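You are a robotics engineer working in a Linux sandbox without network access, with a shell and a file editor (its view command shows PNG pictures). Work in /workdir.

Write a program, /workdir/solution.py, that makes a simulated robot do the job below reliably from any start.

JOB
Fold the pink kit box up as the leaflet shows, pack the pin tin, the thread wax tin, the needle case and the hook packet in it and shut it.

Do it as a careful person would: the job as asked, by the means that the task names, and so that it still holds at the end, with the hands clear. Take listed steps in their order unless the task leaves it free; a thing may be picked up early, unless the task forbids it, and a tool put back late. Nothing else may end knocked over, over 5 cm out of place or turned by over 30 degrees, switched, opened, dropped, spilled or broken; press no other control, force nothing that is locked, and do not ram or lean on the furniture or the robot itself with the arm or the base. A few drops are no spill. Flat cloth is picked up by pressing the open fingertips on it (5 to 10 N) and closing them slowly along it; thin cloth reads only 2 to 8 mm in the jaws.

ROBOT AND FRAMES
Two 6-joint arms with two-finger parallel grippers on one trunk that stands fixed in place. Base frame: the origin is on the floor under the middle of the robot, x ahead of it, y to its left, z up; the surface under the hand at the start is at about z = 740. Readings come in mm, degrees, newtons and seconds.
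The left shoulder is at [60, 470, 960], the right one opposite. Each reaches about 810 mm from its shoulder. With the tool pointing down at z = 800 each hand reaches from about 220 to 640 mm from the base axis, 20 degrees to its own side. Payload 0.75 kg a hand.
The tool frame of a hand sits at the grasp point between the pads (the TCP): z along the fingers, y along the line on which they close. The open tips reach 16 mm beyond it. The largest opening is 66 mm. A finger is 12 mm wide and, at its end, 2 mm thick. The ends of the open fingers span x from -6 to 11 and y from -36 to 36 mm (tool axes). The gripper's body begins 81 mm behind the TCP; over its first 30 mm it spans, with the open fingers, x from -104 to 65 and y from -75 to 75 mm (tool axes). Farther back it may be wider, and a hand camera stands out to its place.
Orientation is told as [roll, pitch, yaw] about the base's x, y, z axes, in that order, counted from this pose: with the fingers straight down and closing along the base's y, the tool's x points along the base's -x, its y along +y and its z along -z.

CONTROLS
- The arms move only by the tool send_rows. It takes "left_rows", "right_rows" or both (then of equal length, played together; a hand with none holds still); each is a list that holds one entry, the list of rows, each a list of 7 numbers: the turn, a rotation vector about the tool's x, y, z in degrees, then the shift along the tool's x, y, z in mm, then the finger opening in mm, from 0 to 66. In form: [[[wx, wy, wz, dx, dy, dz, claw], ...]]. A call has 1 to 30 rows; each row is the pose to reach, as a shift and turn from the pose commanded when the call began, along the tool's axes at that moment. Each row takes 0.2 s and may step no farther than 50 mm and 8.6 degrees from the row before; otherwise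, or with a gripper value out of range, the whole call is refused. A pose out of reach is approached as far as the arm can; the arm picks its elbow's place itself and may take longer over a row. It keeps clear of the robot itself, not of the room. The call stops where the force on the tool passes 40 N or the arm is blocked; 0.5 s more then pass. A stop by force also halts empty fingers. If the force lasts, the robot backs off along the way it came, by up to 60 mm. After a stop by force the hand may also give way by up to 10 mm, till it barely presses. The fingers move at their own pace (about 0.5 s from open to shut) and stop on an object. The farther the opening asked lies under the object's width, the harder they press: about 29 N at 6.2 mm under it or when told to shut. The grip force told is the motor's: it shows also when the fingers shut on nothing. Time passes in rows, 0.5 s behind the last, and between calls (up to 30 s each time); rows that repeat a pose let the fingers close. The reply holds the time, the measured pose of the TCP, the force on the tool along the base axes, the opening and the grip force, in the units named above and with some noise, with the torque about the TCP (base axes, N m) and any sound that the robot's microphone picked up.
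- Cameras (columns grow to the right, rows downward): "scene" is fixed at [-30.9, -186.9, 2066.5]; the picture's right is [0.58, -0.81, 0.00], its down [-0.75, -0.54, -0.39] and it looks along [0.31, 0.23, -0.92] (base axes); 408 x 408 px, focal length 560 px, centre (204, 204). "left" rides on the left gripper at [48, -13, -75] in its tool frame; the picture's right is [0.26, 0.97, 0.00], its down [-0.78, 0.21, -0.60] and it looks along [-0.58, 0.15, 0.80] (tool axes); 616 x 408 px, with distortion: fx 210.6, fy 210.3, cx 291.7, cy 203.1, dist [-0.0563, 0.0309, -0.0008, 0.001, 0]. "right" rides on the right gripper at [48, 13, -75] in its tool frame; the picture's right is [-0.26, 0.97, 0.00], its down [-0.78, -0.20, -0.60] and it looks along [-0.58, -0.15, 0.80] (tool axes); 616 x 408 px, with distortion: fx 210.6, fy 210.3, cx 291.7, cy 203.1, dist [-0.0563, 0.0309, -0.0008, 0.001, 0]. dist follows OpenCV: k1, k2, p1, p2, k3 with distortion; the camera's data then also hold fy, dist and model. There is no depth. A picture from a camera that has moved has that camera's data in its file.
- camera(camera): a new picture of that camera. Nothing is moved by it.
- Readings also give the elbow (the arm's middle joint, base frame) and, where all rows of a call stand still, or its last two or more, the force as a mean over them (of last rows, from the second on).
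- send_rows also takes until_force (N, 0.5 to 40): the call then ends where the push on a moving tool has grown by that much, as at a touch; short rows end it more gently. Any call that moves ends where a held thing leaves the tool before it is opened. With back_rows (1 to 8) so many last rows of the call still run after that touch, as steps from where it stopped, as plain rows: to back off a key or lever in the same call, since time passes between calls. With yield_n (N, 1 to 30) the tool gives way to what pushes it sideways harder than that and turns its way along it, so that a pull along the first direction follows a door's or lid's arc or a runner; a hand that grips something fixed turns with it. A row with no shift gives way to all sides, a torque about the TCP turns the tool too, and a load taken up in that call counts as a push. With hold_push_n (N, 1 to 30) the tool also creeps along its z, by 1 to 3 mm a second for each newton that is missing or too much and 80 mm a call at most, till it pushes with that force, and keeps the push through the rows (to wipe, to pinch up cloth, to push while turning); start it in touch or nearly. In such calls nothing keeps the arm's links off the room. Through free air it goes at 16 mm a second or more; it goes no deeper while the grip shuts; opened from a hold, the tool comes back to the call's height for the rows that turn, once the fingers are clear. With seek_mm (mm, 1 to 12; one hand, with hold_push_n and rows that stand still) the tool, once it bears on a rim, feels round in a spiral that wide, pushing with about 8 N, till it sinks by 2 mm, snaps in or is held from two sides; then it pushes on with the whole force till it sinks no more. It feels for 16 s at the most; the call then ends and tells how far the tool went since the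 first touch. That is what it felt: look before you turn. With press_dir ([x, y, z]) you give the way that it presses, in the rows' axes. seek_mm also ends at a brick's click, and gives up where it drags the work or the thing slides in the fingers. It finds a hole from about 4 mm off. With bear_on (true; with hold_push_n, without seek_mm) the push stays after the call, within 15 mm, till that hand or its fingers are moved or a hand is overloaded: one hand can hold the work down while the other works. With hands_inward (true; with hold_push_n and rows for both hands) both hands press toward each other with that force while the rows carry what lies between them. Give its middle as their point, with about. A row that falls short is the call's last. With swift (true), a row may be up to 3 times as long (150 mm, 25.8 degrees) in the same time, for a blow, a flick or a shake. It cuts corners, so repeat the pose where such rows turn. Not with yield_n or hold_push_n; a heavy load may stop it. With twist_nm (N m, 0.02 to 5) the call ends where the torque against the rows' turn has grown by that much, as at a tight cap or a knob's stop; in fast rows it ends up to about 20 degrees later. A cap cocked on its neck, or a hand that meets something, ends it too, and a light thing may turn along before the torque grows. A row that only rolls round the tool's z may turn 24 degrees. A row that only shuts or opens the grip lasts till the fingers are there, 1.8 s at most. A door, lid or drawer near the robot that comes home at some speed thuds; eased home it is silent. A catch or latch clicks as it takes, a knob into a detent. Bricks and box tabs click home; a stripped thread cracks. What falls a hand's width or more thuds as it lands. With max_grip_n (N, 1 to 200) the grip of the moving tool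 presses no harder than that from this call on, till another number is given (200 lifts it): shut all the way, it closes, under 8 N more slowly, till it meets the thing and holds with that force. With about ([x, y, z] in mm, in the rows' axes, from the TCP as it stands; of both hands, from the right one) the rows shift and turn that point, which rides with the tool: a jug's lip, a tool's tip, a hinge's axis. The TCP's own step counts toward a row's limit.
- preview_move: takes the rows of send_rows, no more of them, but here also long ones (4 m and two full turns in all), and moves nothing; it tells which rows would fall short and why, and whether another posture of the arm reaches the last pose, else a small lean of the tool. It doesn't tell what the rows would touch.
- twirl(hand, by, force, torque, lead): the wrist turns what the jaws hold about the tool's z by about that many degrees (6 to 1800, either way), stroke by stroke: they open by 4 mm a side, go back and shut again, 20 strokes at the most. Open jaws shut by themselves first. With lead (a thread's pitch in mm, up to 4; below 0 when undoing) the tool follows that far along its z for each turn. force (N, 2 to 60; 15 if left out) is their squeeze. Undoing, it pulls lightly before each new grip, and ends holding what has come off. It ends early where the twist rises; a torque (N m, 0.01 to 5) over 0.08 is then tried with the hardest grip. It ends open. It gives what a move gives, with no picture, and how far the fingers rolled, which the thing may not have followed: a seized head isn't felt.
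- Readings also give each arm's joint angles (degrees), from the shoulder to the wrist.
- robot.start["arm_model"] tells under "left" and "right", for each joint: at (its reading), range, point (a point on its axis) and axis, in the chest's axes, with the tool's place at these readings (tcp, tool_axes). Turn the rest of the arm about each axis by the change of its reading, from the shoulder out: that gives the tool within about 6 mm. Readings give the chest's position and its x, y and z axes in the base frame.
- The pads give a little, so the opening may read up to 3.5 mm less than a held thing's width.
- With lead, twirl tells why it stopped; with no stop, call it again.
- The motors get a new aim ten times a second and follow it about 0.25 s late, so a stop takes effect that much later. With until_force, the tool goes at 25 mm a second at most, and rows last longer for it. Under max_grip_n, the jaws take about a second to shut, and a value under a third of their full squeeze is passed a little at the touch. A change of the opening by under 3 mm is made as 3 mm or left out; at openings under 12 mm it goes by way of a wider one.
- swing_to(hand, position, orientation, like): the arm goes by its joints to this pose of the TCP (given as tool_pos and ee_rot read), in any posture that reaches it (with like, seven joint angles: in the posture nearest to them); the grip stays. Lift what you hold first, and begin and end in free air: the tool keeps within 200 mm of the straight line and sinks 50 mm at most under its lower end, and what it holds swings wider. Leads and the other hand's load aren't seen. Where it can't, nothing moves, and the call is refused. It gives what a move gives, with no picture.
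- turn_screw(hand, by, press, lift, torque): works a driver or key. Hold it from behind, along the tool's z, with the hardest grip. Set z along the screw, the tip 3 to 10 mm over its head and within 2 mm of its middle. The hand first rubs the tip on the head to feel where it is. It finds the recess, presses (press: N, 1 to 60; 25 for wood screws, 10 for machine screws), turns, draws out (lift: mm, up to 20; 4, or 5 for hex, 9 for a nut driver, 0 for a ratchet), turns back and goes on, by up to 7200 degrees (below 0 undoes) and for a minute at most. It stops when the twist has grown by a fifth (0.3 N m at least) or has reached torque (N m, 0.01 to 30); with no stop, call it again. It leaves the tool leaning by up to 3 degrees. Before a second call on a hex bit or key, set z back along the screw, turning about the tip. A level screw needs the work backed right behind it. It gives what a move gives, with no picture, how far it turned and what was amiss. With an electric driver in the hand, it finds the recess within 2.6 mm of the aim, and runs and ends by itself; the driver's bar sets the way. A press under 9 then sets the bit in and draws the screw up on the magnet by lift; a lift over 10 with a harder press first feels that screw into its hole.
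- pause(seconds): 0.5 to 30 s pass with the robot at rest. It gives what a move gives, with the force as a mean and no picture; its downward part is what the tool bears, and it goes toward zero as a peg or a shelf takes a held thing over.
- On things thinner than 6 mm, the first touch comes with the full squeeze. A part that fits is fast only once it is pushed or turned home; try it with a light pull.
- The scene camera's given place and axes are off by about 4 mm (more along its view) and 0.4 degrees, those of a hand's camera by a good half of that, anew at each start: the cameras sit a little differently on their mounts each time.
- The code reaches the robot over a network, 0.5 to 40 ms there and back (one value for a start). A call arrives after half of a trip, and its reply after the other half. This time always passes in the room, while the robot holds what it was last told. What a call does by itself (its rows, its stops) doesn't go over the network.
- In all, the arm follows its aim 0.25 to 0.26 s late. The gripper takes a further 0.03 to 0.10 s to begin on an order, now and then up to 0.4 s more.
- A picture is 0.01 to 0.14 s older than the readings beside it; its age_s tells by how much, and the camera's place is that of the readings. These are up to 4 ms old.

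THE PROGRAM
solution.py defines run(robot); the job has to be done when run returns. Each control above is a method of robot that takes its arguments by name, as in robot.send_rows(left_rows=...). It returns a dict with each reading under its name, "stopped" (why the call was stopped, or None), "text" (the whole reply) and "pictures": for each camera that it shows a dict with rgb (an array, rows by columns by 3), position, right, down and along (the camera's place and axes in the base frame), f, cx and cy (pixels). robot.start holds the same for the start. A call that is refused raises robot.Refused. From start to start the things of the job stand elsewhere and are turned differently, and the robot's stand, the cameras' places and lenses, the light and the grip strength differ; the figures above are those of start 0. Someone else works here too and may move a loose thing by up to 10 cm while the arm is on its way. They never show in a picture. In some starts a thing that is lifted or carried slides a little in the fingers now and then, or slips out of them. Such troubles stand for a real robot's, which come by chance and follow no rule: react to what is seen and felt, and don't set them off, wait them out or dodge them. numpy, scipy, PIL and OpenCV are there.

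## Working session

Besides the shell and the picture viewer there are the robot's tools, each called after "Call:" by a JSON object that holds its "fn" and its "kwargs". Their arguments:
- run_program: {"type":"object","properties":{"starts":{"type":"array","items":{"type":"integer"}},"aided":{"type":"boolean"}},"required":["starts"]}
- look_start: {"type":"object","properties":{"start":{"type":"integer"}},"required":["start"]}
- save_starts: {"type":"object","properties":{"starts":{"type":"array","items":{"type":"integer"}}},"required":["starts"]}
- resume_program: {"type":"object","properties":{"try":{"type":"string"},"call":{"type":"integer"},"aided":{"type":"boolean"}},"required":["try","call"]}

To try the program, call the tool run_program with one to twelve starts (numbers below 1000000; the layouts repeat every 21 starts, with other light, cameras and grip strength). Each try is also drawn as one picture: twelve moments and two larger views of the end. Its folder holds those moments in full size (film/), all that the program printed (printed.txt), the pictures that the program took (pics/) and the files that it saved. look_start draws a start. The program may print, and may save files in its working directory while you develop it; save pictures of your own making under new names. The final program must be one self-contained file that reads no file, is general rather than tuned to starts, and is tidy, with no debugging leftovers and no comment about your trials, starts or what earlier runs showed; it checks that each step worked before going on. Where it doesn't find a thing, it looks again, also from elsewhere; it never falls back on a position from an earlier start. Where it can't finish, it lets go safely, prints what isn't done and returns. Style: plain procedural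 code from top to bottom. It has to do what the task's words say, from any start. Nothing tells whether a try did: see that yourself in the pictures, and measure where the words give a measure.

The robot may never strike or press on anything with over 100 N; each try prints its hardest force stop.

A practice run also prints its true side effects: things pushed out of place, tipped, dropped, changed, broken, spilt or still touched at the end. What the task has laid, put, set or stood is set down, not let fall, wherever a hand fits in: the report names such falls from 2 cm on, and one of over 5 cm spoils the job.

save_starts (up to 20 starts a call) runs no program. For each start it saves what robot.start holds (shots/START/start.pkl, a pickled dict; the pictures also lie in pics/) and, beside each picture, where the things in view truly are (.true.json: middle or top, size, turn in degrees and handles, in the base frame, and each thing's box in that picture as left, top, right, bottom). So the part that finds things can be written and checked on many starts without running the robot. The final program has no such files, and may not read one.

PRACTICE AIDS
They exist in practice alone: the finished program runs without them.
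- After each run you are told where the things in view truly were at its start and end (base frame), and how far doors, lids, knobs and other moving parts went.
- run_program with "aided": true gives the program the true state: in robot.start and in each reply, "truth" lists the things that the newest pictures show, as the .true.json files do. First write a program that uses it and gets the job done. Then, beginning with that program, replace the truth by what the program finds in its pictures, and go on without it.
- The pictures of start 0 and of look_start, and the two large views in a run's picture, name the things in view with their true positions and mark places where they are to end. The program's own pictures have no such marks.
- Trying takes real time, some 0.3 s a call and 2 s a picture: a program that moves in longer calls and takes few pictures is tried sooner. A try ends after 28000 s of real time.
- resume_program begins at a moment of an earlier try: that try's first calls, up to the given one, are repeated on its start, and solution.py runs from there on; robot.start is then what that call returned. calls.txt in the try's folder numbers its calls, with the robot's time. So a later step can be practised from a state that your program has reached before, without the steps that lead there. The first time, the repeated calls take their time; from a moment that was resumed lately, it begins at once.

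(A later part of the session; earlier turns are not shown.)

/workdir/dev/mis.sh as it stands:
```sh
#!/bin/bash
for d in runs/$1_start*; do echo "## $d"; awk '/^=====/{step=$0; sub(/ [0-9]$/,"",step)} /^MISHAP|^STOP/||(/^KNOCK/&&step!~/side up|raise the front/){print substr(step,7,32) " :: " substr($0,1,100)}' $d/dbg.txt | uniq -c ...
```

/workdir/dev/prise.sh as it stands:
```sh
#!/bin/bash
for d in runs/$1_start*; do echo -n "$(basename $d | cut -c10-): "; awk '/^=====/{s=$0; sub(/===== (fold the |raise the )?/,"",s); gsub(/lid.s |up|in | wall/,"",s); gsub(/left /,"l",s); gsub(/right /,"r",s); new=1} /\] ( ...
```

Call:
{"fn": "run_program", "kwargs": {"starts": [84,85,86,87,88,89,90,92,94,98], "aided": true}}

```text
start 84: the program ran to its end; ended at 1343 s after 690 calls; force stops 1, the hardest at 40 N; side effects: none; picture: runs/088_start84/film.png
truly, at the start (base frame, mm): pink kit box middle [385.0, -101.0, 741.0], turned 22.0 degrees; pin tin middle [511.0, 339.0, 757.0], turned -87.0 degrees; pink kit box inside top [384.0, -99.0, 743.0], turned 22.0 degrees; thread wax tin middle [516.0, 259.0, 757.0], turned -87.0 degrees; needle case middle [439.0, 295.0, 757.0], turned -83.0 degrees; hook packet middle [366.0, 290.0, 757.0], turned -92.0 degrees; pink kit box back wall middle [349.0, -12.0, 741.0], turned to -0.0 degrees (shut 90.0, open 0.0); pink kit box lid middle [315.0, 72.0, 741.0], turned to 0.0 degrees (shut 90.0, open 0.0); pink kit box left back ear middle [237.0, -58.0, 741.0], turned to 0.0 degrees (shut 90.0, open 0.0); pink kit box right back ear middle [460.0, 33.0, 741.0], turned to 0.0 degrees (shut 90.0, open 0.0); pink kit box left side middle [273.0, -146.0, 741.0], turned to 0.0 degrees (shut 90.0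, open 0.0); pink kit box right side middle [497.0, -55.0, 741.0], turned to 0.0 degrees (shut 90.0, open 0.0); pink kit box left lid wing middle [211.0, 33.0, 741.0], turned to 0.0 degrees (shut 90.0, open 0.0); pink kit box right lid wing middle [415.0, 116.0, 741.0], turned to 0.0 degrees (shut 90.0, open 0.0); pink kit box front wall middle [421.0, -189.0, 741.0], turned to -0.0 degrees (shut 90.0, open 0.0); pink kit box lid flap middle [282.0, 152.0, 741.0], turned to 0.0 degrees (shut 90.0, open 0.0)
truly, at the end (base frame, mm): pink kit box middle [364.0, 32.0, 741.0], turned -121.0 degrees; pin tin middle [360.0, 72.0, 752.0], turned -118.0 degrees; pink kit box inside top [366.0, 31.0, 743.0], turned -121.0 degrees; thread wax tin middle [322.0, 18.0, 752.0], turned -118.0 degrees; notions board middle [444.0, 295.0, 744.0], turned -87.0 degrees; pink kit box wall top middle [306.0, 67.0, 790.0], turned to 87.0 degrees (shut 90.0, open 0.0); pink kit box left side middle [414.0, 114.0, 766.0], turned to 91.2 degrees (shut 90.0, open 0.0); pink kit box front wall middle [303.0, 68.0, 766.0], turned to 89.4 degrees (shut 90.0, open 0.0); pink kit box inner wall middle [309.0, 65.0, 766.0], turned to 92.1 degrees (shut 90.0, open 0.0); pink kit box lid flap middle [313.0, 62.0, 769.0], turned to 86.9 degrees (shut 90.0, open 0.0); pink kit box right lid wing middle [322.0, -48.0, 771.0], turned to 94.9 degrees (shut 90.0, open 0.0); pink kit box right side middle [315.0, -52.0, 766.0], turned to 89.5 degrees (shut 90.0, open 0.0); pink kit box lid middle [371.0, 28.0, 789.0], turned to 92.8 degrees (shut 90.0, open 0.0)
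truly, parts that move: pink kit box back wall turns from 90 (shut) to 0 (open) degrees: -0 at the start, -1.5 to 90.7 on the way, 87.4 at the end; pink kit box lid turns from 90 (shut) to 0 (open) degrees: 0 at the start, -0.2 to 92.9 on the way, 92.8 at the end; pink kit box left back ear turns from 90 (shut) to 0 (open) degrees: 0 at the start, -11.4 to 148.3 on the way, 89.5 at the end; pink kit box right back ear turns from 90 (shut) to 0 (open) degrees: 0 at the start, -7.2 to 139.2 on the way, 89.4 at the end; pink kit box left side turns from 90 (shut) to 0 (open) degrees: 0 at the start, 0 to 140 on the way, 91.2 at the end; pink kit box right side turns from 90 (shut) to 0 (open) degrees: 0 at the start, 0 to 138 on the way, 89.5 at the end; pink kit box left lid wing turns from 90 (shut) to 0 (open) degrees: 0 at the start, 0 to 164 on the way, 95.3 at the end; pink kit box right lid wing turns from 90 (shut) to 0 (open) degrees: 0 at the start, 0 to 163.5 on the way, 94.9 at the end
The box is folded, packed and shut.

start 85: the program ran to its end; ended at 1102 s after 564 calls; force stops 0; side effects: none; picture: runs/088_start85/film.png
truly, at the start (base frame, mm): pink kit box middle [359.0, -128.0, 741.0], turned 3.0 degrees; pin tin middle [521.0, 308.0, 757.0], turned -95.0 degrees; pink kit box inside top [359.0, -126.0, 743.0], turned 3.0 degrees; thread wax tin middle [514.0, 228.0, 757.0], turned -95.0 degrees; needle case middle [443.0, 274.0, 757.0], turned -91.0 degrees; hook packet middle [370.0, 281.0, 757.0], turned -100.0 degrees; notions board middle [448.0, 274.0, 744.0], turned -95.0 degrees; pink kit box left back ear middle [234.0, -39.0, 741.0], turned to 0.0 degrees (shut 90.0, open 0.0); pink kit box back wall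 middle [354.0, -32.0, 741.0], turned to -0.0 degrees (shut 90.0, open 0.0); pink kit box left side middle [239.0, -134.0, 741.0], turned to 0.0 degrees (shut 90.0, open 0.0); pink kit box left lid wing middle [239.0, 55.0, 741.0], turned to 0.0 degrees (shut 90.0, open 0.0); pink kit box lid middle [349.0, 58.0, 741.0], turned to 0.0 degrees (shut 90.0, open 0.0); pink kit box left front ear middle [244.0, -232.0, 741.0], turned to -0.0 degrees (shut 90.0, open 0.0); pink kit box front wall middle [364.0, -223.0, 741.0], turned to -0.0 degrees (shut 90.0, open 0.0); pink kit box right back ear middle [474.0, -26.0, 741.0], turned to 0.0 degrees (shut 90.0, open 0.0); pink kit box lid flap middle [344.0, 144.0, 741.0], turned to 0.0 degrees (shut 90.0, open 0.0)
truly, at the end (base frame, mm): pink kit box inside top [369.0, 28.0, 743.0], turned -121.0 degrees; notions board middle [448.0, 274.0, 744.0], turned -95.0 degrees; pink kit box wall top middle [309.0, 65.0, 790.0], turned to 88.3 degrees (shut 90.0, open 0.0); pink kit box left side middle [417.0, 111.0, 766.0], turned to 91.6 degrees (shut 90.0, open 0.0); pink kit box front wall middle [306.0, 67.0, 766.0], turned to 89.4 degrees (shut 90.0, open 0.0); pink kit box lid flap middle [316.0, 61.0, 770.0], turned to 87.1 degrees (shut 90.0, open 0.0); pink kit box inner wall middle [312.0, 63.0, 766.0], turned to 90.8 degrees (shut 90.0, open 0.0); pink kit box right lid wing middle [324.0, -50.0, 772.0], turned to 94.7 degrees (shut 90.0, open 0.0); pink kit box right side middle [318.0, -53.0, 766.0], turned to 89.5 degrees (shut 90.0, open 0.0); pink kit box lid middle [374.0, 26.0, 790.0], turned to 92.5 degrees (shut 90.0, open 0.0)
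truly, parts that move: pink kit box left back ear turns from 90 (shut) to 0 (open) degrees: 0 at the start, -21.5 to 146.7 on the way, 87.9 at the end; pink kit box back wall turns from 90 (shut) to 0 (open) degrees: -0 at the start, -1.2 to 90.6 on the way, 87.4 at the end; pink kit box left side turns from 90 (shut) to 0 (open) degrees: 0 at the start, 0 to 143.9 on the way, 91.6 at the end; pink kit box left lid wing turns from 90 (shut) to 0 (open) degrees: 0 at the start, 0 to 163.6 on the way, 95.5 at the end; pink kit box lid turns from 90 (shut) to 0 (open) degrees: 0 at the start, -0.2 to 92.6 on the way, 92.5 at the end; pink kit box left front ear turns from 90 (shut) to 0 (open) degrees: -0 at the start, -21.5 to 141.5 on the way, 89.6 at the end; pink kit box front wall turns from 90 (shut) to 0 (open) degrees: -0 at the start, -0 to 90.7 on the way, 89.4 at the end; pink kit box right back ear turns from 90 (shut) to 0 (open) degrees: 0 at the start, -7.3 to 143.4 on the way, 89.4 at the end
The box is folded, packed and shut.

start 86: the program ran to its end; ended at 1125 s after 553 calls; force stops 0; side effects: none; picture: runs/088_start86/film.png
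truly, at the start (base frame, mm): pink kit box middle [396.0, -115.0, 741.0], turned -163.0 degrees; pin tin middle [516.0, 344.0, 757.0], turned -71.0 degrees; pink kit box inside top [397.0, -116.0, 743.0], turned -163.0 degrees; thread wax tin middle [542.0, 268.0, 757.0], turned -71.0 degrees; needle case middle [458.0, 282.0, 757.0], turned -67.0 degrees; hook packet middle [389.0, 258.0, 757.0], turned -76.0 degrees; pink kit box front wall middle [368.0, -23.0, 741.0], turned to -0.0 degrees (shut 90.0, open 0.0); pink kit box wall top middle [360.0, 3.0, 741.0], turned to -0.0 degrees (shut 90.0, open 0.0); pink kit box right front ear middle [252.0, -57.0, 741.0], turned to -0.0 degrees (shut 90.0, open 0.0); pink kit box inner wall middle [352.0, 29.0, 741.0], turned to -0.0 degrees (shut 90.0, open 0.0); pink kit box right side middle [281.0, -150.0, 741.0], turned to 0.0 degrees (shut 90.0, open 0.0); pink kit box left front ear middle [482.0, 14.0, 741.0], turned to -0.0 degrees (shut 90.0, open 0.0); pink kit box back wall middle [424.0, -206.0, 741.0], turned to -0.0 degrees (shut 90.0, open 0.0); pink kit box left side middle [511.0, -79.0, 741.0], turned to 0.0 degrees (shut 90.0, open 0.0); pink kit box right back ear middle [309.0, -241.0, 741.0], turned to 0.0 degrees (shut 90.0, open 0.0); pink kit box left back ear middle [539.0, -170.0, 741.0], turned to 0.0 degrees (shut 90.0, open 0.0)
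truly, at the end (base frame, mm): pink kit box middle [361.0, 35.0, 741.0], turned -120.0 degrees; pink kit box inside top [363.0, 35.0, 743.0], turned -120.0 degrees; notions board middle [462.0, 283.0, 744.0], turned -71.0 degrees; pink kit box wall top middle [302.0, 70.0, 790.0], turned to 88.7 degrees (shut 90.0, open 0.0); pink kit box left side middle [410.0, 118.0, 766.0], turned to 91.0 degrees (shut 90.0, open 0.0); pink kit box front wall middle [299.0, 72.0, 766.0], turned to 89.4 degrees (shut 90.0, open 0.0); pink kit box inner wall middle [305.0, 68.0, 766.0], turned to 90.5 degrees (shut 90.0, open 0.0); pink kit box lid flap middle [309.0, 66.0, 769.0], turned to 86.5 degrees (shut 90.0, open 0.0); pink kit box right lid wing middle [319.0, -45.0, 771.0], turned to 94.6 degrees (shut 90.0, open 0.0); pink kit box right side middle [313.0, -47.0, 766.0], turned to 91.6 degrees (shut 90.0, open 0.0); pink kit box lid middle [367.0, 32.0, 789.0], turned to 93.1 degrees (shut 90.0, open 0.0)
truly, parts that move: pink kit box front wall turns from 90 (shut) to 0 (open) degrees: -0 at the start, -4.1 to 90.7 on the way, 89.4 at the end; pink kit box wall top turns from 90 (shut) to 0 (open) degrees: -0 at the start, -0 to 90.1 on the way, 88.7 at the end; pink kit box right front ear turns from 90 (shut) to 0 (open) degrees: -0 at the start, -13.5 to 141.7 on the way, 89.6 at the end; pink kit box inner wall turns from 90 (shut) to 0 (open) degrees: -0 at the start, -0 to 137.5 on the way, 90.5 at the end; pink kit box right side turns from 90 (shut) to 0 (open) degrees: 0 at the start, 0 to 141 on the way, 91.6 at the end; pink kit box left front ear turns from 90 (shut) to 0 (open) degrees: -0 at the start, -3 to 141.2 on the way, 89.6 at the end; pink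 kit box back wall turns from 90 (shut) to 0 (open) degrees: -0 at the start, -2.2 to 90.7 on the way, 87.4 at the end; pink kit box left side turns from 90 (shut) to 0 (open) degrees: 0 at the start, 0 to 135.9 on the way, 91 at the end
The box is folded, packed and shut.

start 87: the program ran to its end; ended at 1039 s after 533 calls; force stops 0; side effects: none; picture: runs/088_start87/film.png
truly, at the start (base frame, mm): pink kit box middle [457.0, -120.0, 741.0], turned -1.0 degrees; pin tin middle [508.0, 326.0, 757.0], turned -84.0 degrees; pink kit box inside top [457.0, -118.0, 743.0], turned -1.0 degrees; thread wax tin middle [516.0, 247.0, 757.0], turned -84.0 degrees; needle case middle [437.0, 279.0, 757.0], turned -80.0 degrees; hook packet middle [365.0, 271.0, 757.0], turned -89.0 degrees; pink kit box left back ear middle [338.0, -23.0, 741.0], turned to 0.0 degrees (shut 90.0, open 0.0); pink kit box left lid wing middle [350.0, 71.0, 741.0], turned to 0.0 degrees (shut 90.0, open 0.0); pink kit box left side middle [337.0, -118.0, 741.0], turned to 0.0 degrees (shut 90.0, open 0.0); pink kit box back wall middle [459.0, -24.0, 741.0], turned to -0.0 degrees (shut 90.0, open 0.0); pink kit box lid middle [460.0, 67.0, 741.0], turned to 0.0 degrees (shut 90.0, open 0.0); notions board middle [442.0, 279.0, 744.0], turned -84.0 degrees; pink kit box left front ear middle [336.0, -215.0, 741.0], turned to -0.0 degrees (shut 90.0, open 0.0); pink kit box lid flap middle [461.0, 153.0, 741.0], turned to 0.0 degrees (shut 90.0, open 0.0); pink kit box front wall middle [456.0, -215.0, 741.0], turned to -0.0 degrees (shut 90.0, open 0.0); pink kit box right back ear middle [579.0, -26.0, 741.0], turned to 0.0 degrees (shut 90.0, open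 0.0)
truly, at the end (base frame, mm): pink kit box middle [371.0, 34.0, 741.0], turned -121.0 degrees; pink kit box inside top [372.0, 33.0, 743.0], turned -121.0 degrees; notions board middle [442.0, 279.0, 744.0], turned -84.0 degrees; pink kit box wall top middle [312.0, 69.0, 790.0], turned to 88.5 degrees (shut 90.0, open 0.0); pink kit box left side middle [420.0, 116.0, 766.0], turned to 91.6 degrees (shut 90.0, open 0.0); pink kit box front wall middle [309.0, 70.0, 766.0], turned to 89.4 degrees (shut 90.0, open 0.0); pink kit box inner wall middle [315.0, 67.0, 766.0], turned to 90.6 degrees (shut 90.0, open 0.0); pink kit box lid flap middle [319.0, 65.0, 766.0], turned to 85.6 degrees (shut 90.0, open 0.0); pink kit box right side middle [322.0, -49.0, 766.0], turned to 90.2 degrees (shut 90.0, open 0.0); pink kit box right lid wing middle [329.0, -47.0, 769.0], turned to 93.3 degrees (shut 90.0, open 0.0); pink kit box lid middle [377.0, 30.0, 788.0], turned to 94.1 degrees (shut 90.0, open 0.0)
truly, parts that move: pink kit box left back ear turns from 90 (shut) to 0 (open) degrees: 0 at the start, -13.8 to 147.7 on the way, 87.9 at the end; pink kit box left lid wing turns from 90 (shut) to 0 (open) degrees: 0 at the start, 0 to 162.3 on the way, 94.5 at the end; pink kit box left side turns from 90 (shut) to 0 (open) degrees: 0 at the start, 0 to 141.2 on the way, 91.6 at the end; pink kit box back wall turns from 90 (shut) to 0 (open) degrees: -0 at the start, -1.2 to 90.6 on the way, 87.5 at the end; pink kit box lid turns from 90 (shut) to 0 (open) degrees: 0 at the start, -0.4 to 94.1 on the way, 94.1 at the end; pink kit box left front ear turns from 90 (shut) to 0 (open) degrees: -0 at the start, -13.8 to 141.3 on the way, 89.6 at the end; pink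 kit box lid flap turns from 90 (shut) to 0 (open) degrees: 0 at the start, 0 to 125.2 on the way, 85.6 at the end; pink kit box front wall turns from 90 (shut) to 0 (open) degrees: -0 at the start, -0 to 90.7 on the way, 89.4 at the end
The box is folded, packed and shut.

start 88: the program ran to its end; ended at 1079 s after 528 calls; force stops 0; side effects: none; picture: runs/088_start88/film.png
truly, at the start (base frame, mm): pink kit box middle [392.0, -108.0, 741.0], turned -177.0 degrees; pin tin middle [544.0, 319.0, 757.0], turned -87.0 degrees; pink kit box inside top [392.0, -109.0, 743.0], turned -177.0 degrees; thread wax tin middle [548.0, 239.0, 757.0], turned -87.0 degrees; needle case middle [471.0, 275.0, 757.0], turned -83.0 degrees; hook packet middle [398.0, 271.0, 757.0], turned -92.0 degrees; pink kit box right front ear middle [266.0, -17.0, 741.0], turned to -0.0 degrees (shut 90.0, open 0.0); pink kit box right side middle [271.0, -115.0, 741.0], turned to 0.0 degrees (shut 90.0, open 0.0); pink kit box front wall middle [386.0, -12.0, 741.0], turned to -0.0 degrees (shut 90.0, open 0.0); pink kit box wall top middle [385.0, 15.0, 741.0], turned to -0.0 degrees (shut 90.0, open 0.0); pink kit box inner wall middle [383.0, 42.0, 741.0], turned to -0.0 degrees (shut 90.0, open 0.0); pink kit box right back ear middle [277.0, -210.0, 741.0], turned to 0.0 degrees (shut 90.0, open 0.0); notions board middle [476.0, 275.0, 744.0], turned -87.0 degrees; pink kit box back wall middle [397.0, -203.0, 741.0], turned to -0.0 degrees (shut 90.0, open 0.0); pink kit box left front ear middle [507.0, -4.0, 741.0], turned to -0.0 degrees (shut 90.0, open 0.0); pink kit box left side middle [512.0, -101.0, 741.0], turned to 0.0 degrees (shut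 90.0, open 0.0)
truly, at the end (base frame, mm): pink kit box middle [368.0, 35.0, 741.0], turned -122.0 degrees; pink kit box inside top [370.0, 34.0, 743.0], turned -122.0 degrees; notions board middle [476.0, 275.0, 744.0], turned -87.0 degrees; pink kit box wall top middle [310.0, 71.0, 790.0], turned to 89.7 degrees (shut 90.0, open 0.0); pink kit box left side middle [419.0, 117.0, 766.0], turned to 91.2 degrees (shut 90.0, open 0.0); pink kit box front wall middle [307.0, 73.0, 766.0], turned to 89.4 degrees (shut 90.0, open 0.0); pink kit box inner wall middle [313.0, 69.0, 766.0], turned to 89.4 degrees (shut 90.0, open 0.0); pink kit box lid flap middle [317.0, 67.0, 763.0], turned to 84.4 degrees (shut 90.0, open 0.0); pink kit box right side middle [318.0, -46.0, 766.0], turned to 91.6 degrees (shut 90.0, open 0.0); pink kit box lid middle [374.0, 32.0, 786.0], turned to 95.2 degrees (shut 90.0, open 0.0)
truly, parts that move: pink kit box right front ear turns from 90 (shut) to 0 (open) degrees: -0 at the start, -13.5 to 142.2 on the way, 89.6 at the end; pink kit box right side turns from 90 (shut) to 0 (open) degrees: 0 at the start, 0 to 141 on the way, 91.6 at the end; pink kit box front wall turns from 90 (shut) to 0 (open) degrees: -0 at the start, -0.8 to 91.4 on the way, 89.4 at the end; pink kit box wall top turns from 90 (shut) to 0 (open) degrees: -0 at the start, -0.1 to 91.1 on the way, 89.7 at the end; pink kit box inner wall turns from 90 (shut) to 0 (open) degrees: -0 at the start, -0 to 135.8 on the way, 89.4 at the end; pink kit box right back ear turns from 90 (shut) to 0 (open) degrees: 0 at the start, -13.5 to 152.6 on the way, 89.5 at the end; pink kit box back wall turns from 90 (shut) to 0 (open) degrees: -0 at the start, -0.9 to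 90.7 on the way, 87.6 at the end; pink kit box left front ear turns from 90 (shut) to 0 (open) degrees: -0 at the start, -2.9 to 140.7 on the way, 89.6 at the end
The box is folded, packed and shut.

start 89: the program ran to its end; ended at 1437 s after 748 calls; force stops 1, the hardest at 40 N; side effects: none; picture: runs/088_start89/film.png
truly, at the start (base frame, mm): pink kit box middle [356.0, -58.0, 741.0], turned 23.0 degrees; pin tin middle [505.0, 376.0, 757.0], turned -86.0 degrees; pink kit box inside top [355.0, -56.0, 743.0], turned 23.0 degrees; thread wax tin middle [511.0, 296.0, 757.0], turned -86.0 degrees; needle case middle [434.0, 330.0, 757.0], turned -82.0 degrees; hook packet middle [361.0, 325.0, 757.0], turned -91.0 degrees; pink kit box back wall middle [319.0, 31.0, 741.0], turned to -0.0 degrees (shut 90.0, open 0.0); pink kit box left back ear middle [208.0, -16.0, 741.0], turned to 0.0 degrees (shut 90.0, open 0.0); pink kit box lid middle [284.0, 114.0, 741.0], turned to -0.0 degrees (shut 90.0, open 0.0); pink kit box left side middle [245.0, -104.0, 741.0], turned to 0.0 degrees (shut 90.0, open 0.0); pink kit box left lid wing middle [181.0, 74.0, 741.0], turned to 0.0 degrees (shut 90.0, open 0.0); notions board middle [438.0, 330.0, 744.0], turned -86.0 degrees; pink kit box right back ear middle [430.0, 77.0, 741.0], turned to 0.0 degrees (shut 90.0, open 0.0); pink kit box right side middle [467.0, -11.0, 741.0], turned to 0.0 degrees (shut 90.0, open 0.0); pink kit box front wall middle [393.0, -146.0, 741.0], turned to -0.0 degrees (shut 90.0, open 0.0); pink kit box right lid wing middle [384.0, 159.0, 741.0], turned to 0.0 degrees (shut 90.0, open 0.0)
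truly, at the end (base frame, mm): pink kit box middle [370.0, 32.0, 741.0], turned -121.0 degrees; pink kit box inside top [371.0, 32.0, 743.0], turned -121.0 degrees; notions board middle [438.0, 331.0, 744.0], turned -86.0 degrees; pink kit box wall top middle [311.0, 67.0, 790.0], turned to 88.4 degrees (shut 90.0, open 0.0); pink kit box left side middle [419.0, 115.0, 766.0], turned to 90.2 degrees (shut 90.0, open 0.0); pink kit box front wall middle [308.0, 69.0, 766.0], turned to 89.4 degrees (shut 90.0, open 0.0); pink kit box inner wall middle [314.0, 65.0, 766.0], turned to 90.7 degrees (shut 90.0, open 0.0); pink kit box lid flap middle [318.0, 63.0, 767.0], turned to 86.1 degrees (shut 90.0, open 0.0); pink kit box right lid wing middle [327.0, -48.0, 770.0], turned to 91.9 degrees (shut 90.0, open 0.0); pink kit box right side middle [321.0, -51.0, 766.0], turned to 89.7 degrees (shut 90.0, open 0.0); pink kit box lid middle [376.0, 29.0, 788.0], turned to 93.6 degrees (shut 90.0, open 0.0)
truly, parts that move: pink kit box back wall turns from 90 (shut) to 0 (open) degrees: -0 at the start, -4.2 to 90.7 on the way, 87.4 at the end; pink kit box left back ear turns from 90 (shut) to 0 (open) degrees: 0 at the start, -17.9 to 143.9 on the way, 86.3 at the end; pink kit box lid turns from 90 (shut) to 0 (open) degrees: -0 at the start, -0.2 to 93.6 on the way, 93.6 at the end; pink kit box left side turns from 90 (shut) to 0 (open) degrees: 0 at the start, 0 to 142.7 on the way, 90.2 at the end; pink kit box left lid wing turns from 90 (shut) to 0 (open) degrees: 0 at the start, 0 to 160 on the way, 93 at the end; pink kit box right back ear turns from 90 (shut) to 0 (open) degrees: 0 at the start, -1.6 to 143.8 on the way, 89.4 at the end; pink kit box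 right side turns from 90 (shut) to 0 (open) degrees: 0 at the start, 0 to 135.1 on the way, 89.7 at the end; pink kit box front wall turns from 90 (shut) to 0 (open) degrees: -0 at the start, -0 to 91 on the way, 89.4 at the end
The box is folded, packed and shut.

start 90: the program ran to its end; ended at 1091 s after 534 calls; force stops 0; side effects: none; picture: runs/088_start90/film.png
truly, at the start (base frame, mm): pink kit box middle [346.0, -118.0, 741.0], turned 162.0 degrees; pin tin middle [533.0, 315.0, 757.0], turned -92.0 degrees; pink kit box inside top [346.0, -120.0, 743.0], turned 162.0 degrees; thread wax tin middle [531.0, 235.0, 757.0], turned -92.0 degrees; needle case middle [457.0, 277.0, 757.0], turned -88.0 degrees; hook packet middle [384.0, 279.0, 757.0], turned -97.0 degrees; pink kit box front wall middle [376.0, -27.0, 741.0], turned to -0.0 degrees (shut 90.0, open 0.0); pink kit box wall top middle [385.0, -1.0, 741.0], turned to -0.0 degrees (shut 90.0, open 0.0); pink kit box inner wall middle [393.0, 24.0, 741.0], turned to -0.0 degrees (shut 90.0, open 0.0); pink kit box right front ear middle [262.0, 12.0, 741.0], turned to -0.0 degrees (shut 90.0, open 0.0); pink kit box right side middle [232.0, -80.0, 741.0], turned to -0.0 degrees (shut 90.0, open 0.0); pink kit box left front ear middle [491.0, -64.0, 741.0], turned to -0.0 degrees (shut 90.0, open 0.0); notions board middle [462.0, 277.0, 744.0], turned -92.0 degrees; pink kit box left side middle [461.0, -156.0, 741.0], turned to 0.0 degrees (shut 90.0, open 0.0); pink kit box back wall middle [316.0, -209.0, 741.0], turned to -0.0 degrees (shut 90.0, open 0.0); pink kit box right back ear middle [202.0, -171.0, 741.0], turned to 0.0 degrees (shut 90.0, open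 0.0)
truly, at the end (base frame, mm): pink kit box middle [371.0, 35.0, 741.0], turned -121.0 degrees; pink kit box inside top [373.0, 34.0, 743.0], turned -121.0 degrees; notions board middle [462.0, 277.0, 744.0], turned -92.0 degrees; pink kit box wall top middle [312.0, 70.0, 790.0], turned to 81.4 degrees (shut 90.0, open 0.0); pink kit box left side middle [421.0, 117.0, 766.0], turned to 91.6 degrees (shut 90.0, open 0.0); pink kit box front wall middle [310.0, 72.0, 766.0], turned to 89.5 degrees (shut 90.0, open 0.0); pink kit box inner wall middle [316.0, 69.0, 767.0], turned to 97.7 degrees (shut 90.0, open 0.0); pink kit box lid flap middle [320.0, 66.0, 765.0], turned to 85.2 degrees (shut 90.0, open 0.0); pink kit box right side middle [322.0, -47.0, 766.0], turned to 91.5 degrees (shut 90.0, open 0.0); pink kit box lid middle [377.0, 31.0, 787.0], turned to 94.6 degrees (shut 90.0, open 0.0)
truly, parts that move: pink kit box front wall turns from 90 (shut) to 0 (open) degrees: -0 at the start, -3.6 to 90.6 on the way, 89.5 at the end; pink kit box wall top turns from 90 (shut) to 0 (open) degrees: -0 at the start, -0 to 82.3 on the way, 81.4 at the end; pink kit box inner wall turns from 90 (shut) to 0 (open) degrees: -0 at the start, -0 to 137.9 on the way, 97.7 at the end; pink kit box right front ear turns from 90 (shut) to 0 (open) degrees: -0 at the start, -11.7 to 141.6 on the way, 89.6 at the end; pink kit box right side turns from 90 (shut) to 0 (open) degrees: -0 at the start, -0 to 140.1 on the way, 91.5 at the end; pink kit box left front ear turns from 90 (shut) to 0 (open) degrees: -0 at the start, -4.8 to 141.3 on the way, 89.6 at the end; pink kit box left side turns from 90 (shut) to 0 (open) degrees: 0 at the start, 0 to 136.8 on the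 way, 91.6 at the end; pink kit box back wall turns from 90 (shut) to 0 (open) degrees: -0 at the start, -2.1 to 90.7 on the way, 87.5 at the end
The box is folded, packed and shut.

start 92: the program ran to its end; ended at 1101 s after 571 calls; force stops 0; side effects: none; picture: runs/088_start92/film.png
truly, at the start (base frame, mm): pink kit box middle [436.0, -94.0, 741.0], turned -12.0 degrees; pin tin middle [511.0, 331.0, 757.0], turned -89.0 degrees; pink kit box inside top [437.0, -92.0, 743.0], turned -12.0 degrees; thread wax tin middle [513.0, 251.0, 757.0], turned -89.0 degrees; needle case middle [437.0, 289.0, 757.0], turned -85.0 degrees; hook packet middle [364.0, 287.0, 757.0], turned -94.0 degrees; notions board middle [442.0, 289.0, 744.0], turned -89.0 degrees; pink kit box left lid wing middle [367.0, 113.0, 741.0], turned to 0.0 degrees (shut 90.0, open 0.0); pink kit box left side middle [318.0, -70.0, 741.0], turned to 0.0 degrees (shut 90.0, open 0.0); pink kit box left back ear middle [338.0, 23.0, 741.0], turned to 0.0 degrees (shut 90.0, open 0.0); pink kit box lid flap middle [491.0, 173.0, 741.0], turned to 0.0 degrees (shut 90.0, open 0.0); pink kit box left front ear middle [299.0, -165.0, 741.0], turned to -0.0 degrees (shut 90.0, open 0.0); pink kit box lid middle [474.0, 88.0, 741.0], turned to 0.0 degrees (shut 90.0, open 0.0); pink kit box back wall middle [456.0, 0.0, 741.0], turned to -0.0 degrees (shut 90.0, open 0.0); pink kit box front wall middle [417.0, -188.0, 741.0], turned to -0.0 degrees (shut 90.0, open 0.0); pink kit box wall top middle [412.0, -215.0, 741.0], turned to -0.0 degrees (shut 90.0, open 0.0)
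truly, at the end (base frame, mm): pink kit box inside top [369.0, 33.0, 743.0], turned -121.0 degrees; notions board middle [442.0, 289.0, 744.0], turned -89.0 degrees; pink kit box wall top middle [309.0, 69.0, 790.0], turned to 87.3 degrees (shut 90.0, open 0.0); pink kit box left side middle [417.0, 116.0, 766.0], turned to 91.3 degrees (shut 90.0, open 0.0); pink kit box front wall middle [306.0, 71.0, 766.0], turned to 89.4 degrees (shut 90.0, open 0.0); pink kit box inner wall middle [312.0, 67.0, 766.0], turned to 91.9 degrees (shut 90.0, open 0.0); pink kit box lid flap middle [316.0, 65.0, 770.0], turned to 86.9 degrees (shut 90.0, open 0.0); pink kit box right lid wing middle [324.0, -46.0, 771.0], turned to 92.7 degrees (shut 90.0, open 0.0); pink kit box right side middle [318.0, -49.0, 766.0], turned to 90.5 degrees (shut 90.0, open 0.0); pink kit box lid middle [373.0, 30.0, 789.0], turned to 92.7 degrees (shut 90.0, open 0.0)
truly, parts that move: pink kit box left lid wing turns from 90 (shut) to 0 (open) degrees: 0 at the start, 0 to 167.1 on the way, 97 at the end; pink kit box left side turns from 90 (shut) to 0 (open) degrees: 0 at the start, 0 to 140.8 on the way, 91.3 at the end; pink kit box left back ear turns from 90 (shut) to 0 (open) degrees: 0 at the start, -13.1 to 147.1 on the way, 89.5 at the end; pink kit box lid flap turns from 90 (shut) to 0 (open) degrees: 0 at the start, 0 to 129 on the way, 86.9 at the end; pink kit box left front ear turns from 90 (shut) to 0 (open) degrees: -0 at the start, -13.1 to 141.7 on the way, 89.6 at the end; pink kit box lid turns from 90 (shut) to 0 (open) degrees: 0 at the start, -0.3 to 92.8 on the way, 92.7 at the end; pink kit box back wall turns from 90 (shut) to 0 (open) degrees: -0 at the start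, -1 to 90.8 on the way, 87.4 at the end; pink kit box front wall turns from 90 (shut) to 0 (open) degrees: -0 at the start, -0.1 to 90.7 on the way, 89.4 at the end
The box is folded, packed and shut.

start 94: the program ran to its end; ended at 1221 s after 623 calls; force stops 0; side effects: none; picture: runs/088_start94/film.png
truly, at the start (base frame, mm): pink kit box middle [377.0, -125.0, 741.0], turned -6.0 degrees; pin tin middle [533.0, 330.0, 757.0], turned -84.0 degrees; pink kit box inside top [377.0, -123.0, 743.0], turned -6.0 degrees; thread wax tin middle [542.0, 251.0, 757.0], turned -84.0 degrees; needle case middle [463.0, 282.0, 757.0], turned -80.0 degrees; hook packet middle [391.0, 274.0, 757.0], turned -89.0 degrees; pink kit box back wall middle [386.0, -29.0, 741.0], turned to -0.0 degrees (shut 90.0, open 0.0); pink kit box lid middle [395.0, 61.0, 741.0], turned to 0.0 degrees (shut 90.0, open 0.0); pink kit box left back ear middle [266.0, -18.0, 741.0], turned to 0.0 degrees (shut 90.0, open 0.0); pink kit box left lid wing middle [286.0, 75.0, 741.0], turned to 0.0 degrees (shut 90.0, open 0.0); pink kit box left side middle [257.0, -113.0, 741.0], turned to 0.0 degrees (shut 90.0, open 0.0); pink kit box right back ear middle [506.0, -42.0, 741.0], turned to 0.0 degrees (shut 90.0, open 0.0); pink kit box lid flap middle [404.0, 146.0, 741.0], turned to 0.0 degrees (shut 90.0, open 0.0); pink kit box right lid wing middle [505.0, 53.0, 741.0], turned to 0.0 degrees (shut 90.0, open 0.0); pink kit box right side middle [497.0, -136.0, 741.0], turned to 0.0 degrees (shut 90.0, open 0.0); pink kit box front wall middle [367.0, -220.0, 741.0], turned to -0.0 degrees (shut 90.0, open 0.0)
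truly, at the end (base frame, mm): pink kit box inside top [366.0, 32.0, 743.0], turned -121.0 degrees; notions board middle [468.0, 283.0, 744.0], turned -84.0 degrees; pink kit box wall top middle [306.0, 69.0, 790.0], turned to 88.6 degrees (shut 90.0, open 0.0); pink kit box left side middle [414.0, 115.0, 766.0], turned to 91.2 degrees (shut 90.0, open 0.0); pink kit box front wall middle [303.0, 70.0, 766.0], turned to 89.4 degrees (shut 90.0, open 0.0); pink kit box inner wall middle [309.0, 67.0, 766.0], turned to 90.5 degrees (shut 90.0, open 0.0); pink kit box lid flap middle [313.0, 64.0, 766.0], turned to 85.4 degrees (shut 90.0, open 0.0); pink kit box right side middle [314.0, -50.0, 766.0], turned to 89.6 degrees (shut 90.0, open 0.0); pink kit box right lid wing middle [321.0, -47.0, 769.0], turned to 95.2 degrees (shut 90.0, open 0.0); pink kit box lid middle [370.0, 29.0, 787.0], turned to 94.2 degrees (shut 90.0, open 0.0)
truly, parts that move: pink kit box back wall turns from 90 (shut) to 0 (open) degrees: -0 at the start, -0.7 to 90.6 on the way, 87.5 at the end; pink kit box lid turns from 90 (shut) to 0 (open) degrees: 0 at the start, -0.2 to 94.3 on the way, 94.2 at the end; pink kit box left back ear turns from 90 (shut) to 0 (open) degrees: 0 at the start, -14.2 to 147.5 on the way, 87.5 at the end; pink kit box left lid wing turns from 90 (shut) to 0 (open) degrees: 0 at the start, 0 to 165.3 on the way, 96.3 at the end; pink kit box left side turns from 90 (shut) to 0 (open) degrees: 0 at the start, 0 to 141.3 on the way, 91.2 at the end; pink kit box right back ear turns from 90 (shut) to 0 (open) degrees: 0 at the start, -8.2 to 143.9 on the way, 89.4 at the end; pink kit box lid flap turns from 90 (shut) to 0 (open) degrees: 0 at the start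, 0 to 126.3 on the way, 85.4 at the end; pink kit box right lid wing turns from 90 (shut) to 0 (open) degrees: 0 at the start, 0 to 163.8 on the way, 95.2 at the end
The box is folded, packed and shut.

start 98: the program ran to its end; ended at 1208 s after 601 calls; force stops 0; side effects: none; picture: runs/088_start98/film.png
truly, at the start (base frame, mm): pink kit box middle [400.0, -66.0, 741.0], turned -165.0 degrees; pin tin middle [528.0, 294.0, 757.0], turned -94.0 degrees; pink kit box inside top [401.0, -67.0, 743.0], turned -165.0 degrees; thread wax tin middle [523.0, 214.0, 757.0], turned -94.0 degrees; needle case middle [451.0, 259.0, 757.0], turned -90.0 degrees; hook packet middle [378.0, 263.0, 757.0], turned -99.0 degrees; pink kit box right side middle [284.0, -97.0, 741.0], turned to 0.0 degrees (shut 90.0, open 0.0); pink kit box right front ear middle [259.0, -3.0, 741.0], turned to -0.0 degrees (shut 90.0, open 0.0); pink kit box front wall middle [376.0, 27.0, 741.0], turned to -0.0 degrees (shut 90.0, open 0.0); pink kit box right back ear middle [309.0, -189.0, 741.0], turned to 0.0 degrees (shut 90.0, open 0.0); pink kit box wall top middle [368.0, 53.0, 741.0], turned to -0.0 degrees (shut 90.0, open 0.0); pink kit box inner wall middle [361.0, 79.0, 741.0], turned to -0.0 degrees (shut 90.0, open 0.0); pink kit box back wall middle [425.0, -158.0, 741.0], turned to -0.0 degrees (shut 90.0, open 0.0); notions board middle [456.0, 258.0, 744.0], turned -94.0 degrees; pink kit box right lid wing middle [343.0, -277.0, 741.0], turned to 0.0 degrees (shut 90.0, open 0.0); pink kit box left side middle [517.0, -34.0, 741.0], turned to 0.0 degrees (shut 90.0, open 0.0)
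truly, at the end (base frame, mm): pink kit box middle [360.0, 39.0, 741.0], turned -120.0 degrees; pink kit box inside top [361.0, 38.0, 743.0], turned -120.0 degrees; notions board middle [456.0, 258.0, 744.0], turned -94.0 degrees; pink kit box wall top middle [300.0, 74.0, 790.0], turned to 87.8 degrees (shut 90.0, open 0.0); pink kit box left side middle [408.0, 122.0, 766.0], turned to 90.9 degrees (shut 90.0, open 0.0); pink kit box front wall middle [297.0, 75.0, 766.0], turned to 89.4 degrees (shut 90.0, open 0.0); pink kit box inner wall middle [304.0, 72.0, 766.0], turned to 91.3 degrees (shut 90.0, open 0.0); pink kit box lid flap middle [307.0, 69.0, 767.0], turned to 86.0 degrees (shut 90.0, open 0.0); pink kit box right side middle [312.0, -44.0, 766.0], turned to 91.6 degrees (shut 90.0, open 0.0); pink kit box right lid wing middle [318.0, -41.0, 770.0], turned to 95.9 degrees (shut 90.0, open 0.0); pink kit box lid middle [366.0, 36.0, 788.0], turned to 93.7 degrees (shut 90.0, open 0.0)
truly, parts that move: pink kit box right side turns from 90 (shut) to 0 (open) degrees: 0 at the start, 0 to 138.3 on the way, 91.6 at the end; pink kit box right front ear turns from 90 (shut) to 0 (open) degrees: -0 at the start, -7.9 to 141.3 on the way, 89.6 at the end; pink kit box front wall turns from 90 (shut) to 0 (open) degrees: -0 at the start, -0.9 to 90.8 on the way, 89.4 at the end; pink kit box right back ear turns from 90 (shut) to 0 (open) degrees: 0 at the start, -7.9 to 152.7 on the way, 89.5 at the end; pink kit box wall top turns from 90 (shut) to 0 (open) degrees: -0 at the start, -0.1 to 89.4 on the way, 87.8 at the end; pink kit box inner wall turns from 90 (shut) to 0 (open) degrees: -0 at the start, -0 to 135.9 on the way, 91.3 at the end; pink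 kit box back wall turns from 90 (shut) to 0 (open) degrees: -0 at the start, -1.5 to 91 on the way, 87.5 at the end; pink kit box right lid wing turns from 90 (shut) to 0 (open) degrees: 0 at the start, 0 to 164.3 on the way, 95.9 at the end
The box is folded, packed and shut.
```

```bash
cd /workdir; dev/mis.sh 088; dev/prise.sh 088 | cut -c1-420; cat dev/lock.sh; dev/lock.sh 088 | cut -c1-260
```

```text
## runs/088_start84
 1 fold the lid's flap in :: MISHAP stopped in row 16 (right hand): the force on the tool passed its limit at 40 N (the readings 
 2 fold the lid's flap in :: MISHAP the edge slips off the finger
## runs/088_start85
 1 fold the right back ear in :: MISHAP the box does not look as expected
## runs/088_start86
## runs/088_start87
## runs/088_start88
## runs/088_start89
 1 fold the lid's flap in :: MISHAP the edge slips off the finger
 1 fold the lid's flap in :: MISHAP stopped in row 16 (right hand): the force on the tool passed its limit at 40 N (the readings 
 2 fold the lid's flap in :: MISHAP the edge slips off the finger
## runs/088_start90
 1 fold the back wall up :: KNOCK [313] right back ear 94.5 -> 87.9
 1 pack the thread wax tin :: MISHAP stopped in row 1 (left hand): the held thing left the tool; the commanded pose is now the mea
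## runs/088_start92
 1 fold the back wall up :: KNOCK [348] left back ear 95.4 -> 87.1
 1 pack the thread wax tin :: MISHAP the thread wax tin is not where it was expected
## runs/088_start94
 1 fold the lid's flap in :: MISHAP the edge slips off the finger
## runs/088_start98
 1 bend the wall top over :: KNOCK [282] right front ear 81.3 -> 73.7
 1 fold the back wall up :: KNOCK [384] right back ear 92.7 -> 101.9
 1 fold the back wall up :: KNOCK [385] right back ear 101.9 -> 87.9
 1 pack the thread wax tin :: MISHAP the thread wax tin is not where it was expected
84:  |lside s19/2 12/3 24/6 p18/6 m16/5 |rside s21/1 17/5 31/7 p26/5 |front s27/4 6/2 30/7 30/9 p23/5 |flap  s17/1 23/4 24/6 27/7 24/9 p34/8 m9/0 s18/1 26/4 24/6 25/7 29/9 p10/0 s13/0 21/6 29/6 28/9 30/9 |flap  s20/0 20/5 25/7 25/8 27/9 p14/0 s18/1 21/4 24/5 24/7 28/7 p11/0 s16/1 25/5 25/7 29/7 28/8 p36/8 m11/0 |flap  s19/1 21/3 20/6 24/8 26/9 p10/0 s18/1 24/4 25/6 26/7 30/8 p10/0 s16/1 23/4 27/7 28/7 29/9 p15/0 |fla
85:  |lside s22/3 12/2 24/6 p18/7 m16/5 |rside s20/1 17/4 28/6 p25/5 |front s24/3 10/6 31/8 p15/2 |flap  s17/1 21/5 24/5 25/8 22/9 p34/8 m11/0 s16/1 18/4 22/6 26/7 26/9 p34/8 m12/0 s14/0 24/6 26/7 30/9 29/9 p37/7 m9/1 |lwing s29/3 18/3 35/6 p38/8 m19/6 |rwing s24/3 10/2 20/6 p30/7 m8/3
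86:  |rside s25/2 19/3 29/5 37/8 p30/8 m9/3 |lside s22/2 15/2 31/7 p29/5 |front s16/1 12/6 30/9 p15/1 m9/1 |flap  s13/0 20/5 25/7 28/8 p22/8 m20/6 |lwing s29/3 19/3 33/6 p36/8 m13/4 |rwing s25/3 17/3 30/7 p33/8 m13/5
87:  |lside s23/3 10/3 25/6 26/8 p21/8 m9/3 |rside s23/2 22/2 27/4 31/7 p31/7 m19/5 |front s30/5 9/2 24/5 27/9 p23/7 m12/3 |flap  s17/0 20/4 19/5 21/7 27/9 p13/0 s16/1 21/4 23/7 26/8 25/8 p35/7 m6/1 |lwing s28/2 15/3 35/7 p37/8 m18/7 |rwing s29/3 17/3 34/7 p35/8 m17/6
88:  |rside s23/1 19/4 31/7 p28/7 m6/0 |lside s21/1 18/2 30/6 35/10 p28/5 |front s20/1 15/7 p18/1 m10/2 |flap  s13/0 18/6 22/7 23/8 p21/8 m20/5 |lwing s24/2 17/5 36/7 p38/7 m3/0 |rwing s20/1 17/5 31/7 p22/7 m7/1
89:  |lside s25/2 9/4 32/7 p19/7 m14/5 |rside s21/2 18/2 27/6 p29/5 |front s29/4 5/4 28/6 36/10 p11/2 |flap  s14/0 18/7 24/7 25/9 p19/0 s22/1 23/4 22/6 26/7 29/8 p14/0 s13/0 30/7 29/8 31/9 29/10 p6/0 |flap  s17/1 19/3 20/7 21/8 26/9 p13/0 s18/0 22/7 25/9 28/9 28/10 p19/0 s16/1 20/4 25/7 28/7 26/9 |flap  s18/0 18/4 21/6 29/8 24/10 p19/0 s16/0 26/6 20/7 24/8 31/9 p5/0 s20/1 22/4 23/6 28/7 27/9 p15/0 |flap  s18/0 22/5 2
90:  |rside s27/3 13/4 32/8 p28/8 m9/2 |lside s25/2 16/4 33/6 p32/6 |front s19/2 13/6 30/8 p25/8 m9/1 |flap  s16/0 21/5 22/7 23/8 p21/8 m21/7 |lwing s29/3 14/3 32/6 p35/8 m15/6 |rwing s26/2 8/4 38/8 p37/8 m18/6
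92:  |lside s16/1 8/3 25/7 p19/7 m14/5 |rside s20/2 16/4 31/7 p28/6 |front s28/4 5/2 24/5 33/8 p24/8 m7/2 |flap  s17/1 20/3 24/7 25/8 p8/0 s21/1 24/6 24/5 24/7 27/8 p30/8 m7/3 |lwing s29/3 16/2 33/7 p35/8 m16/5 |rwing s25/3 16/4 33/8 p34/8 m17/6
94:  |lside s15/1 9/4 25/6 p6/0 |rside s14/1 13/5 29/6 p26/5 |front s25/4 6/4 27/7 33/11 p21/4 |flap  s17/1 21/3 23/6 26/7 24/8 p18/0 s16/1 23/5 25/7 24/8 26/10 p17/0 s19/1 23/5 25/7 23/9 26/10 p17/0 |flap  s15/0 19/6 24/7 23/8 25/10 p8/0 s18/0 22/5 23/7 26/8 23/10 p29/8 m11/2 |lwing s25/2 15/3 31/6 p32/8 m12/4 |rwing s24/2 15/4 32/7 p29/7 m10/3
98:  |rside s23/2 17/4 28/7 p23/7 m9/0 |lside s22/1 12/3 32/8 p28/6 |front s22/2 15/4 28/7 p14/2 m9/1 |flap  s17/0 22/7 22/7 25/10 p24/8 m21/4 |lwing s27/2 16/5 34/7 p35/8 m12/3 |rwing s22/1 16/4 30/7 p26/8 m13/5
#!/bin/bash
for d in runs/$1_start*; do echo "## $d"; awk '/^=====/{on=index($0,"click the inner")} on' $d/dbg.txt | grep -E "PLAN.* l[0-9]+$|landed|pressed|upright|heard|MISHAP|=====" | sed -E 's/ (ssi|fea|bea|back)[-+]?=[-0-9]+//g; s/front=/f/g; s/rim=/r/g; s/inner=/i/g; s/\. / /g; s/\([-0-9,]+(t[0-9]+)?\)/\1/; s/err\[[^]]*\]//; s/ w0.0 g[0-9.]+//; s/^ *\[[0-9]+\] //; s/===== click the inner wall down/#/' | cut -c1-70 | head -${2:-14} | tr '\n' '|' | sed 's/tip//g; s/upright/up/g; s/pressed/pr/g; s/  */ /g'; echo; done
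## runs/088_start84
# 0|up r [51.6 -70.8 20.9] F12 w8.1 g28.8 f91 r56 i123|PLAN 13/12 l [-40 -69] l37|landed l [-40.6 -68.2 51.6] F14 f91 r59 i121|heard: click, click|pr l [-41.4 -67.2 48.9] F9 f91 r80 i100|up r [54.1 -66.7 16.6] F14 w9.0 g9.0 f90 r80 i100|
## runs/088_start85
# 0|up r [51.9 -63.9 27.2] F11 w12.0 g25.6 t1 f91 r38 i130|PLAN 13/13 l [-40 -69] l37|landed l [-39.9 -69.5 53.4] F13 t2 f91 r59 i121|pr l [-40.8 -69 51.] F28 f90 r65 i115|up r [54.7 -65.1 27.3] F11 w9.0 g5.2 f90 r66 i113|pr l [-40.9 -68.5 50.1] F35 f90 r74 i1
## runs/088_start86
# 0|up l [-52.1 -70 19.3] F15 w8.2 g28.3 f91 r55 i124|PLAN 16/14 r [40 -68] l36|landed r [42.4 -67 53.1] F13 t1 f91 r59 i121|heard: click, click|pr r [42.2 -66.2 49.9] F15 f90 r80 i100|up l [-56.3 -64.8 13.4] F14 w9.0 g8.6 f90 r80 i100|
## runs/088_start87
# 0|up r [53 -69.1 25.3] F14 w8.1 g28.1 t3 f91 r56 i123|PLAN 13/11 l [-40 -69] l37|landed l [-39.6 -68.3 53.] F11 t1 f91 r59 i121|pr l [-40 -67.2 50.6] F30 f90 r67 i113|up r [55.8 -65 18.2] F15 w9.0 g6.1 f90 r68 i112|heard: click, click|pr l [-39.1 -64.9 49.7]
## runs/088_start88
# 0|up l [-53.7 -68 25.5] F18 w8.0 g28.9 t2 f91 r56 i123|PLAN 19/10 r [85 -68] l12|landed r [85.2 -67.4 54.6] F19 t1 f91 r59 i120|pr r [84.8 -66.3 52.8] F35 t1 f90 r72 i108|heard: click, click|up l [-55.7 -63.9 18.9] F18 w9.0 g8.4 f90 r80 i100|
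## runs/088_start89
# 0|up r [50.6 -69.4 21.1] F14 w9.2 g26.8 f91 r51 i125|PLAN 13/11 l [-40 -69] l37|landed l [-40.4 -69.1 53.6] F20 t1 f91 r59 i120|heard: click, click|pr l [-40.8 -67.8 50.8] F15 f90 r80 i100|up r [54 -66.2 15.1] F16 w9.2 g5.8 f90 r80 i100|
## runs/088_start90
# 0|up l [-52.2 -70.4 19.3] F11 w8.1 g29.9 f91 r57 i122|PLAN 16/11 r [40 -68] l36|landed r [42 -67.7 50.9] F12 f91 r59 i121|heard: click, click|pr r [42.3 -66.1 48.8] F6 f91 r80 i100|up l [-55.7 -65.9 13.5] F17 w9.0 g7.2 f90 r80 i100|
## runs/088_start92
# 0|up r [52.7 -69.4 22.1] F11 w8.6 g33.0 f91 r52 i125|PLAN 13/11 l [-40 -69] l37|landed l [-41.1 -69.2 52.1] F12 f91 r58 i121|heard: click, click|pr l [-42.1 -67.8 49.7] F12 f91 r80 i100|up r [54.6 -67.7 16.5] F13 w8.8 g9.9 f90 r80 i100|
## runs/088_start94
# 0|up r [53.1 -65.6 26.2] F11 w10.1 g23.2 t1 f91 r47 i127|PLAN 13/13 l [-40 -69] l37|landed l [-38.8 -68.3 54.1] F13 t1 f91 r59 i121|pr l [-40.4 -67.7 52.] F27 f90 r65 i115|up r [56.3 -64.8 23.4] F11 w8.8 g5.5 f90 r67 i113|heard: click, click|pr l [-40.2 -66.
## runs/088_start98
# 0|up l [-53 -70.8 21.] F17 w8.1 g32.8 f91 r56 i123|PLAN 14/9 r [40 -68] l36|landed r [42 -68.3 53.6] F14 f91 r59 i121|heard: click, click|pr r [42.5 -67.2 51.2] F7 f91 r80 i101|up l [-55.7 -64.4 15.4] F17 w9.0 g10.4 f90 r80 i101|
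```

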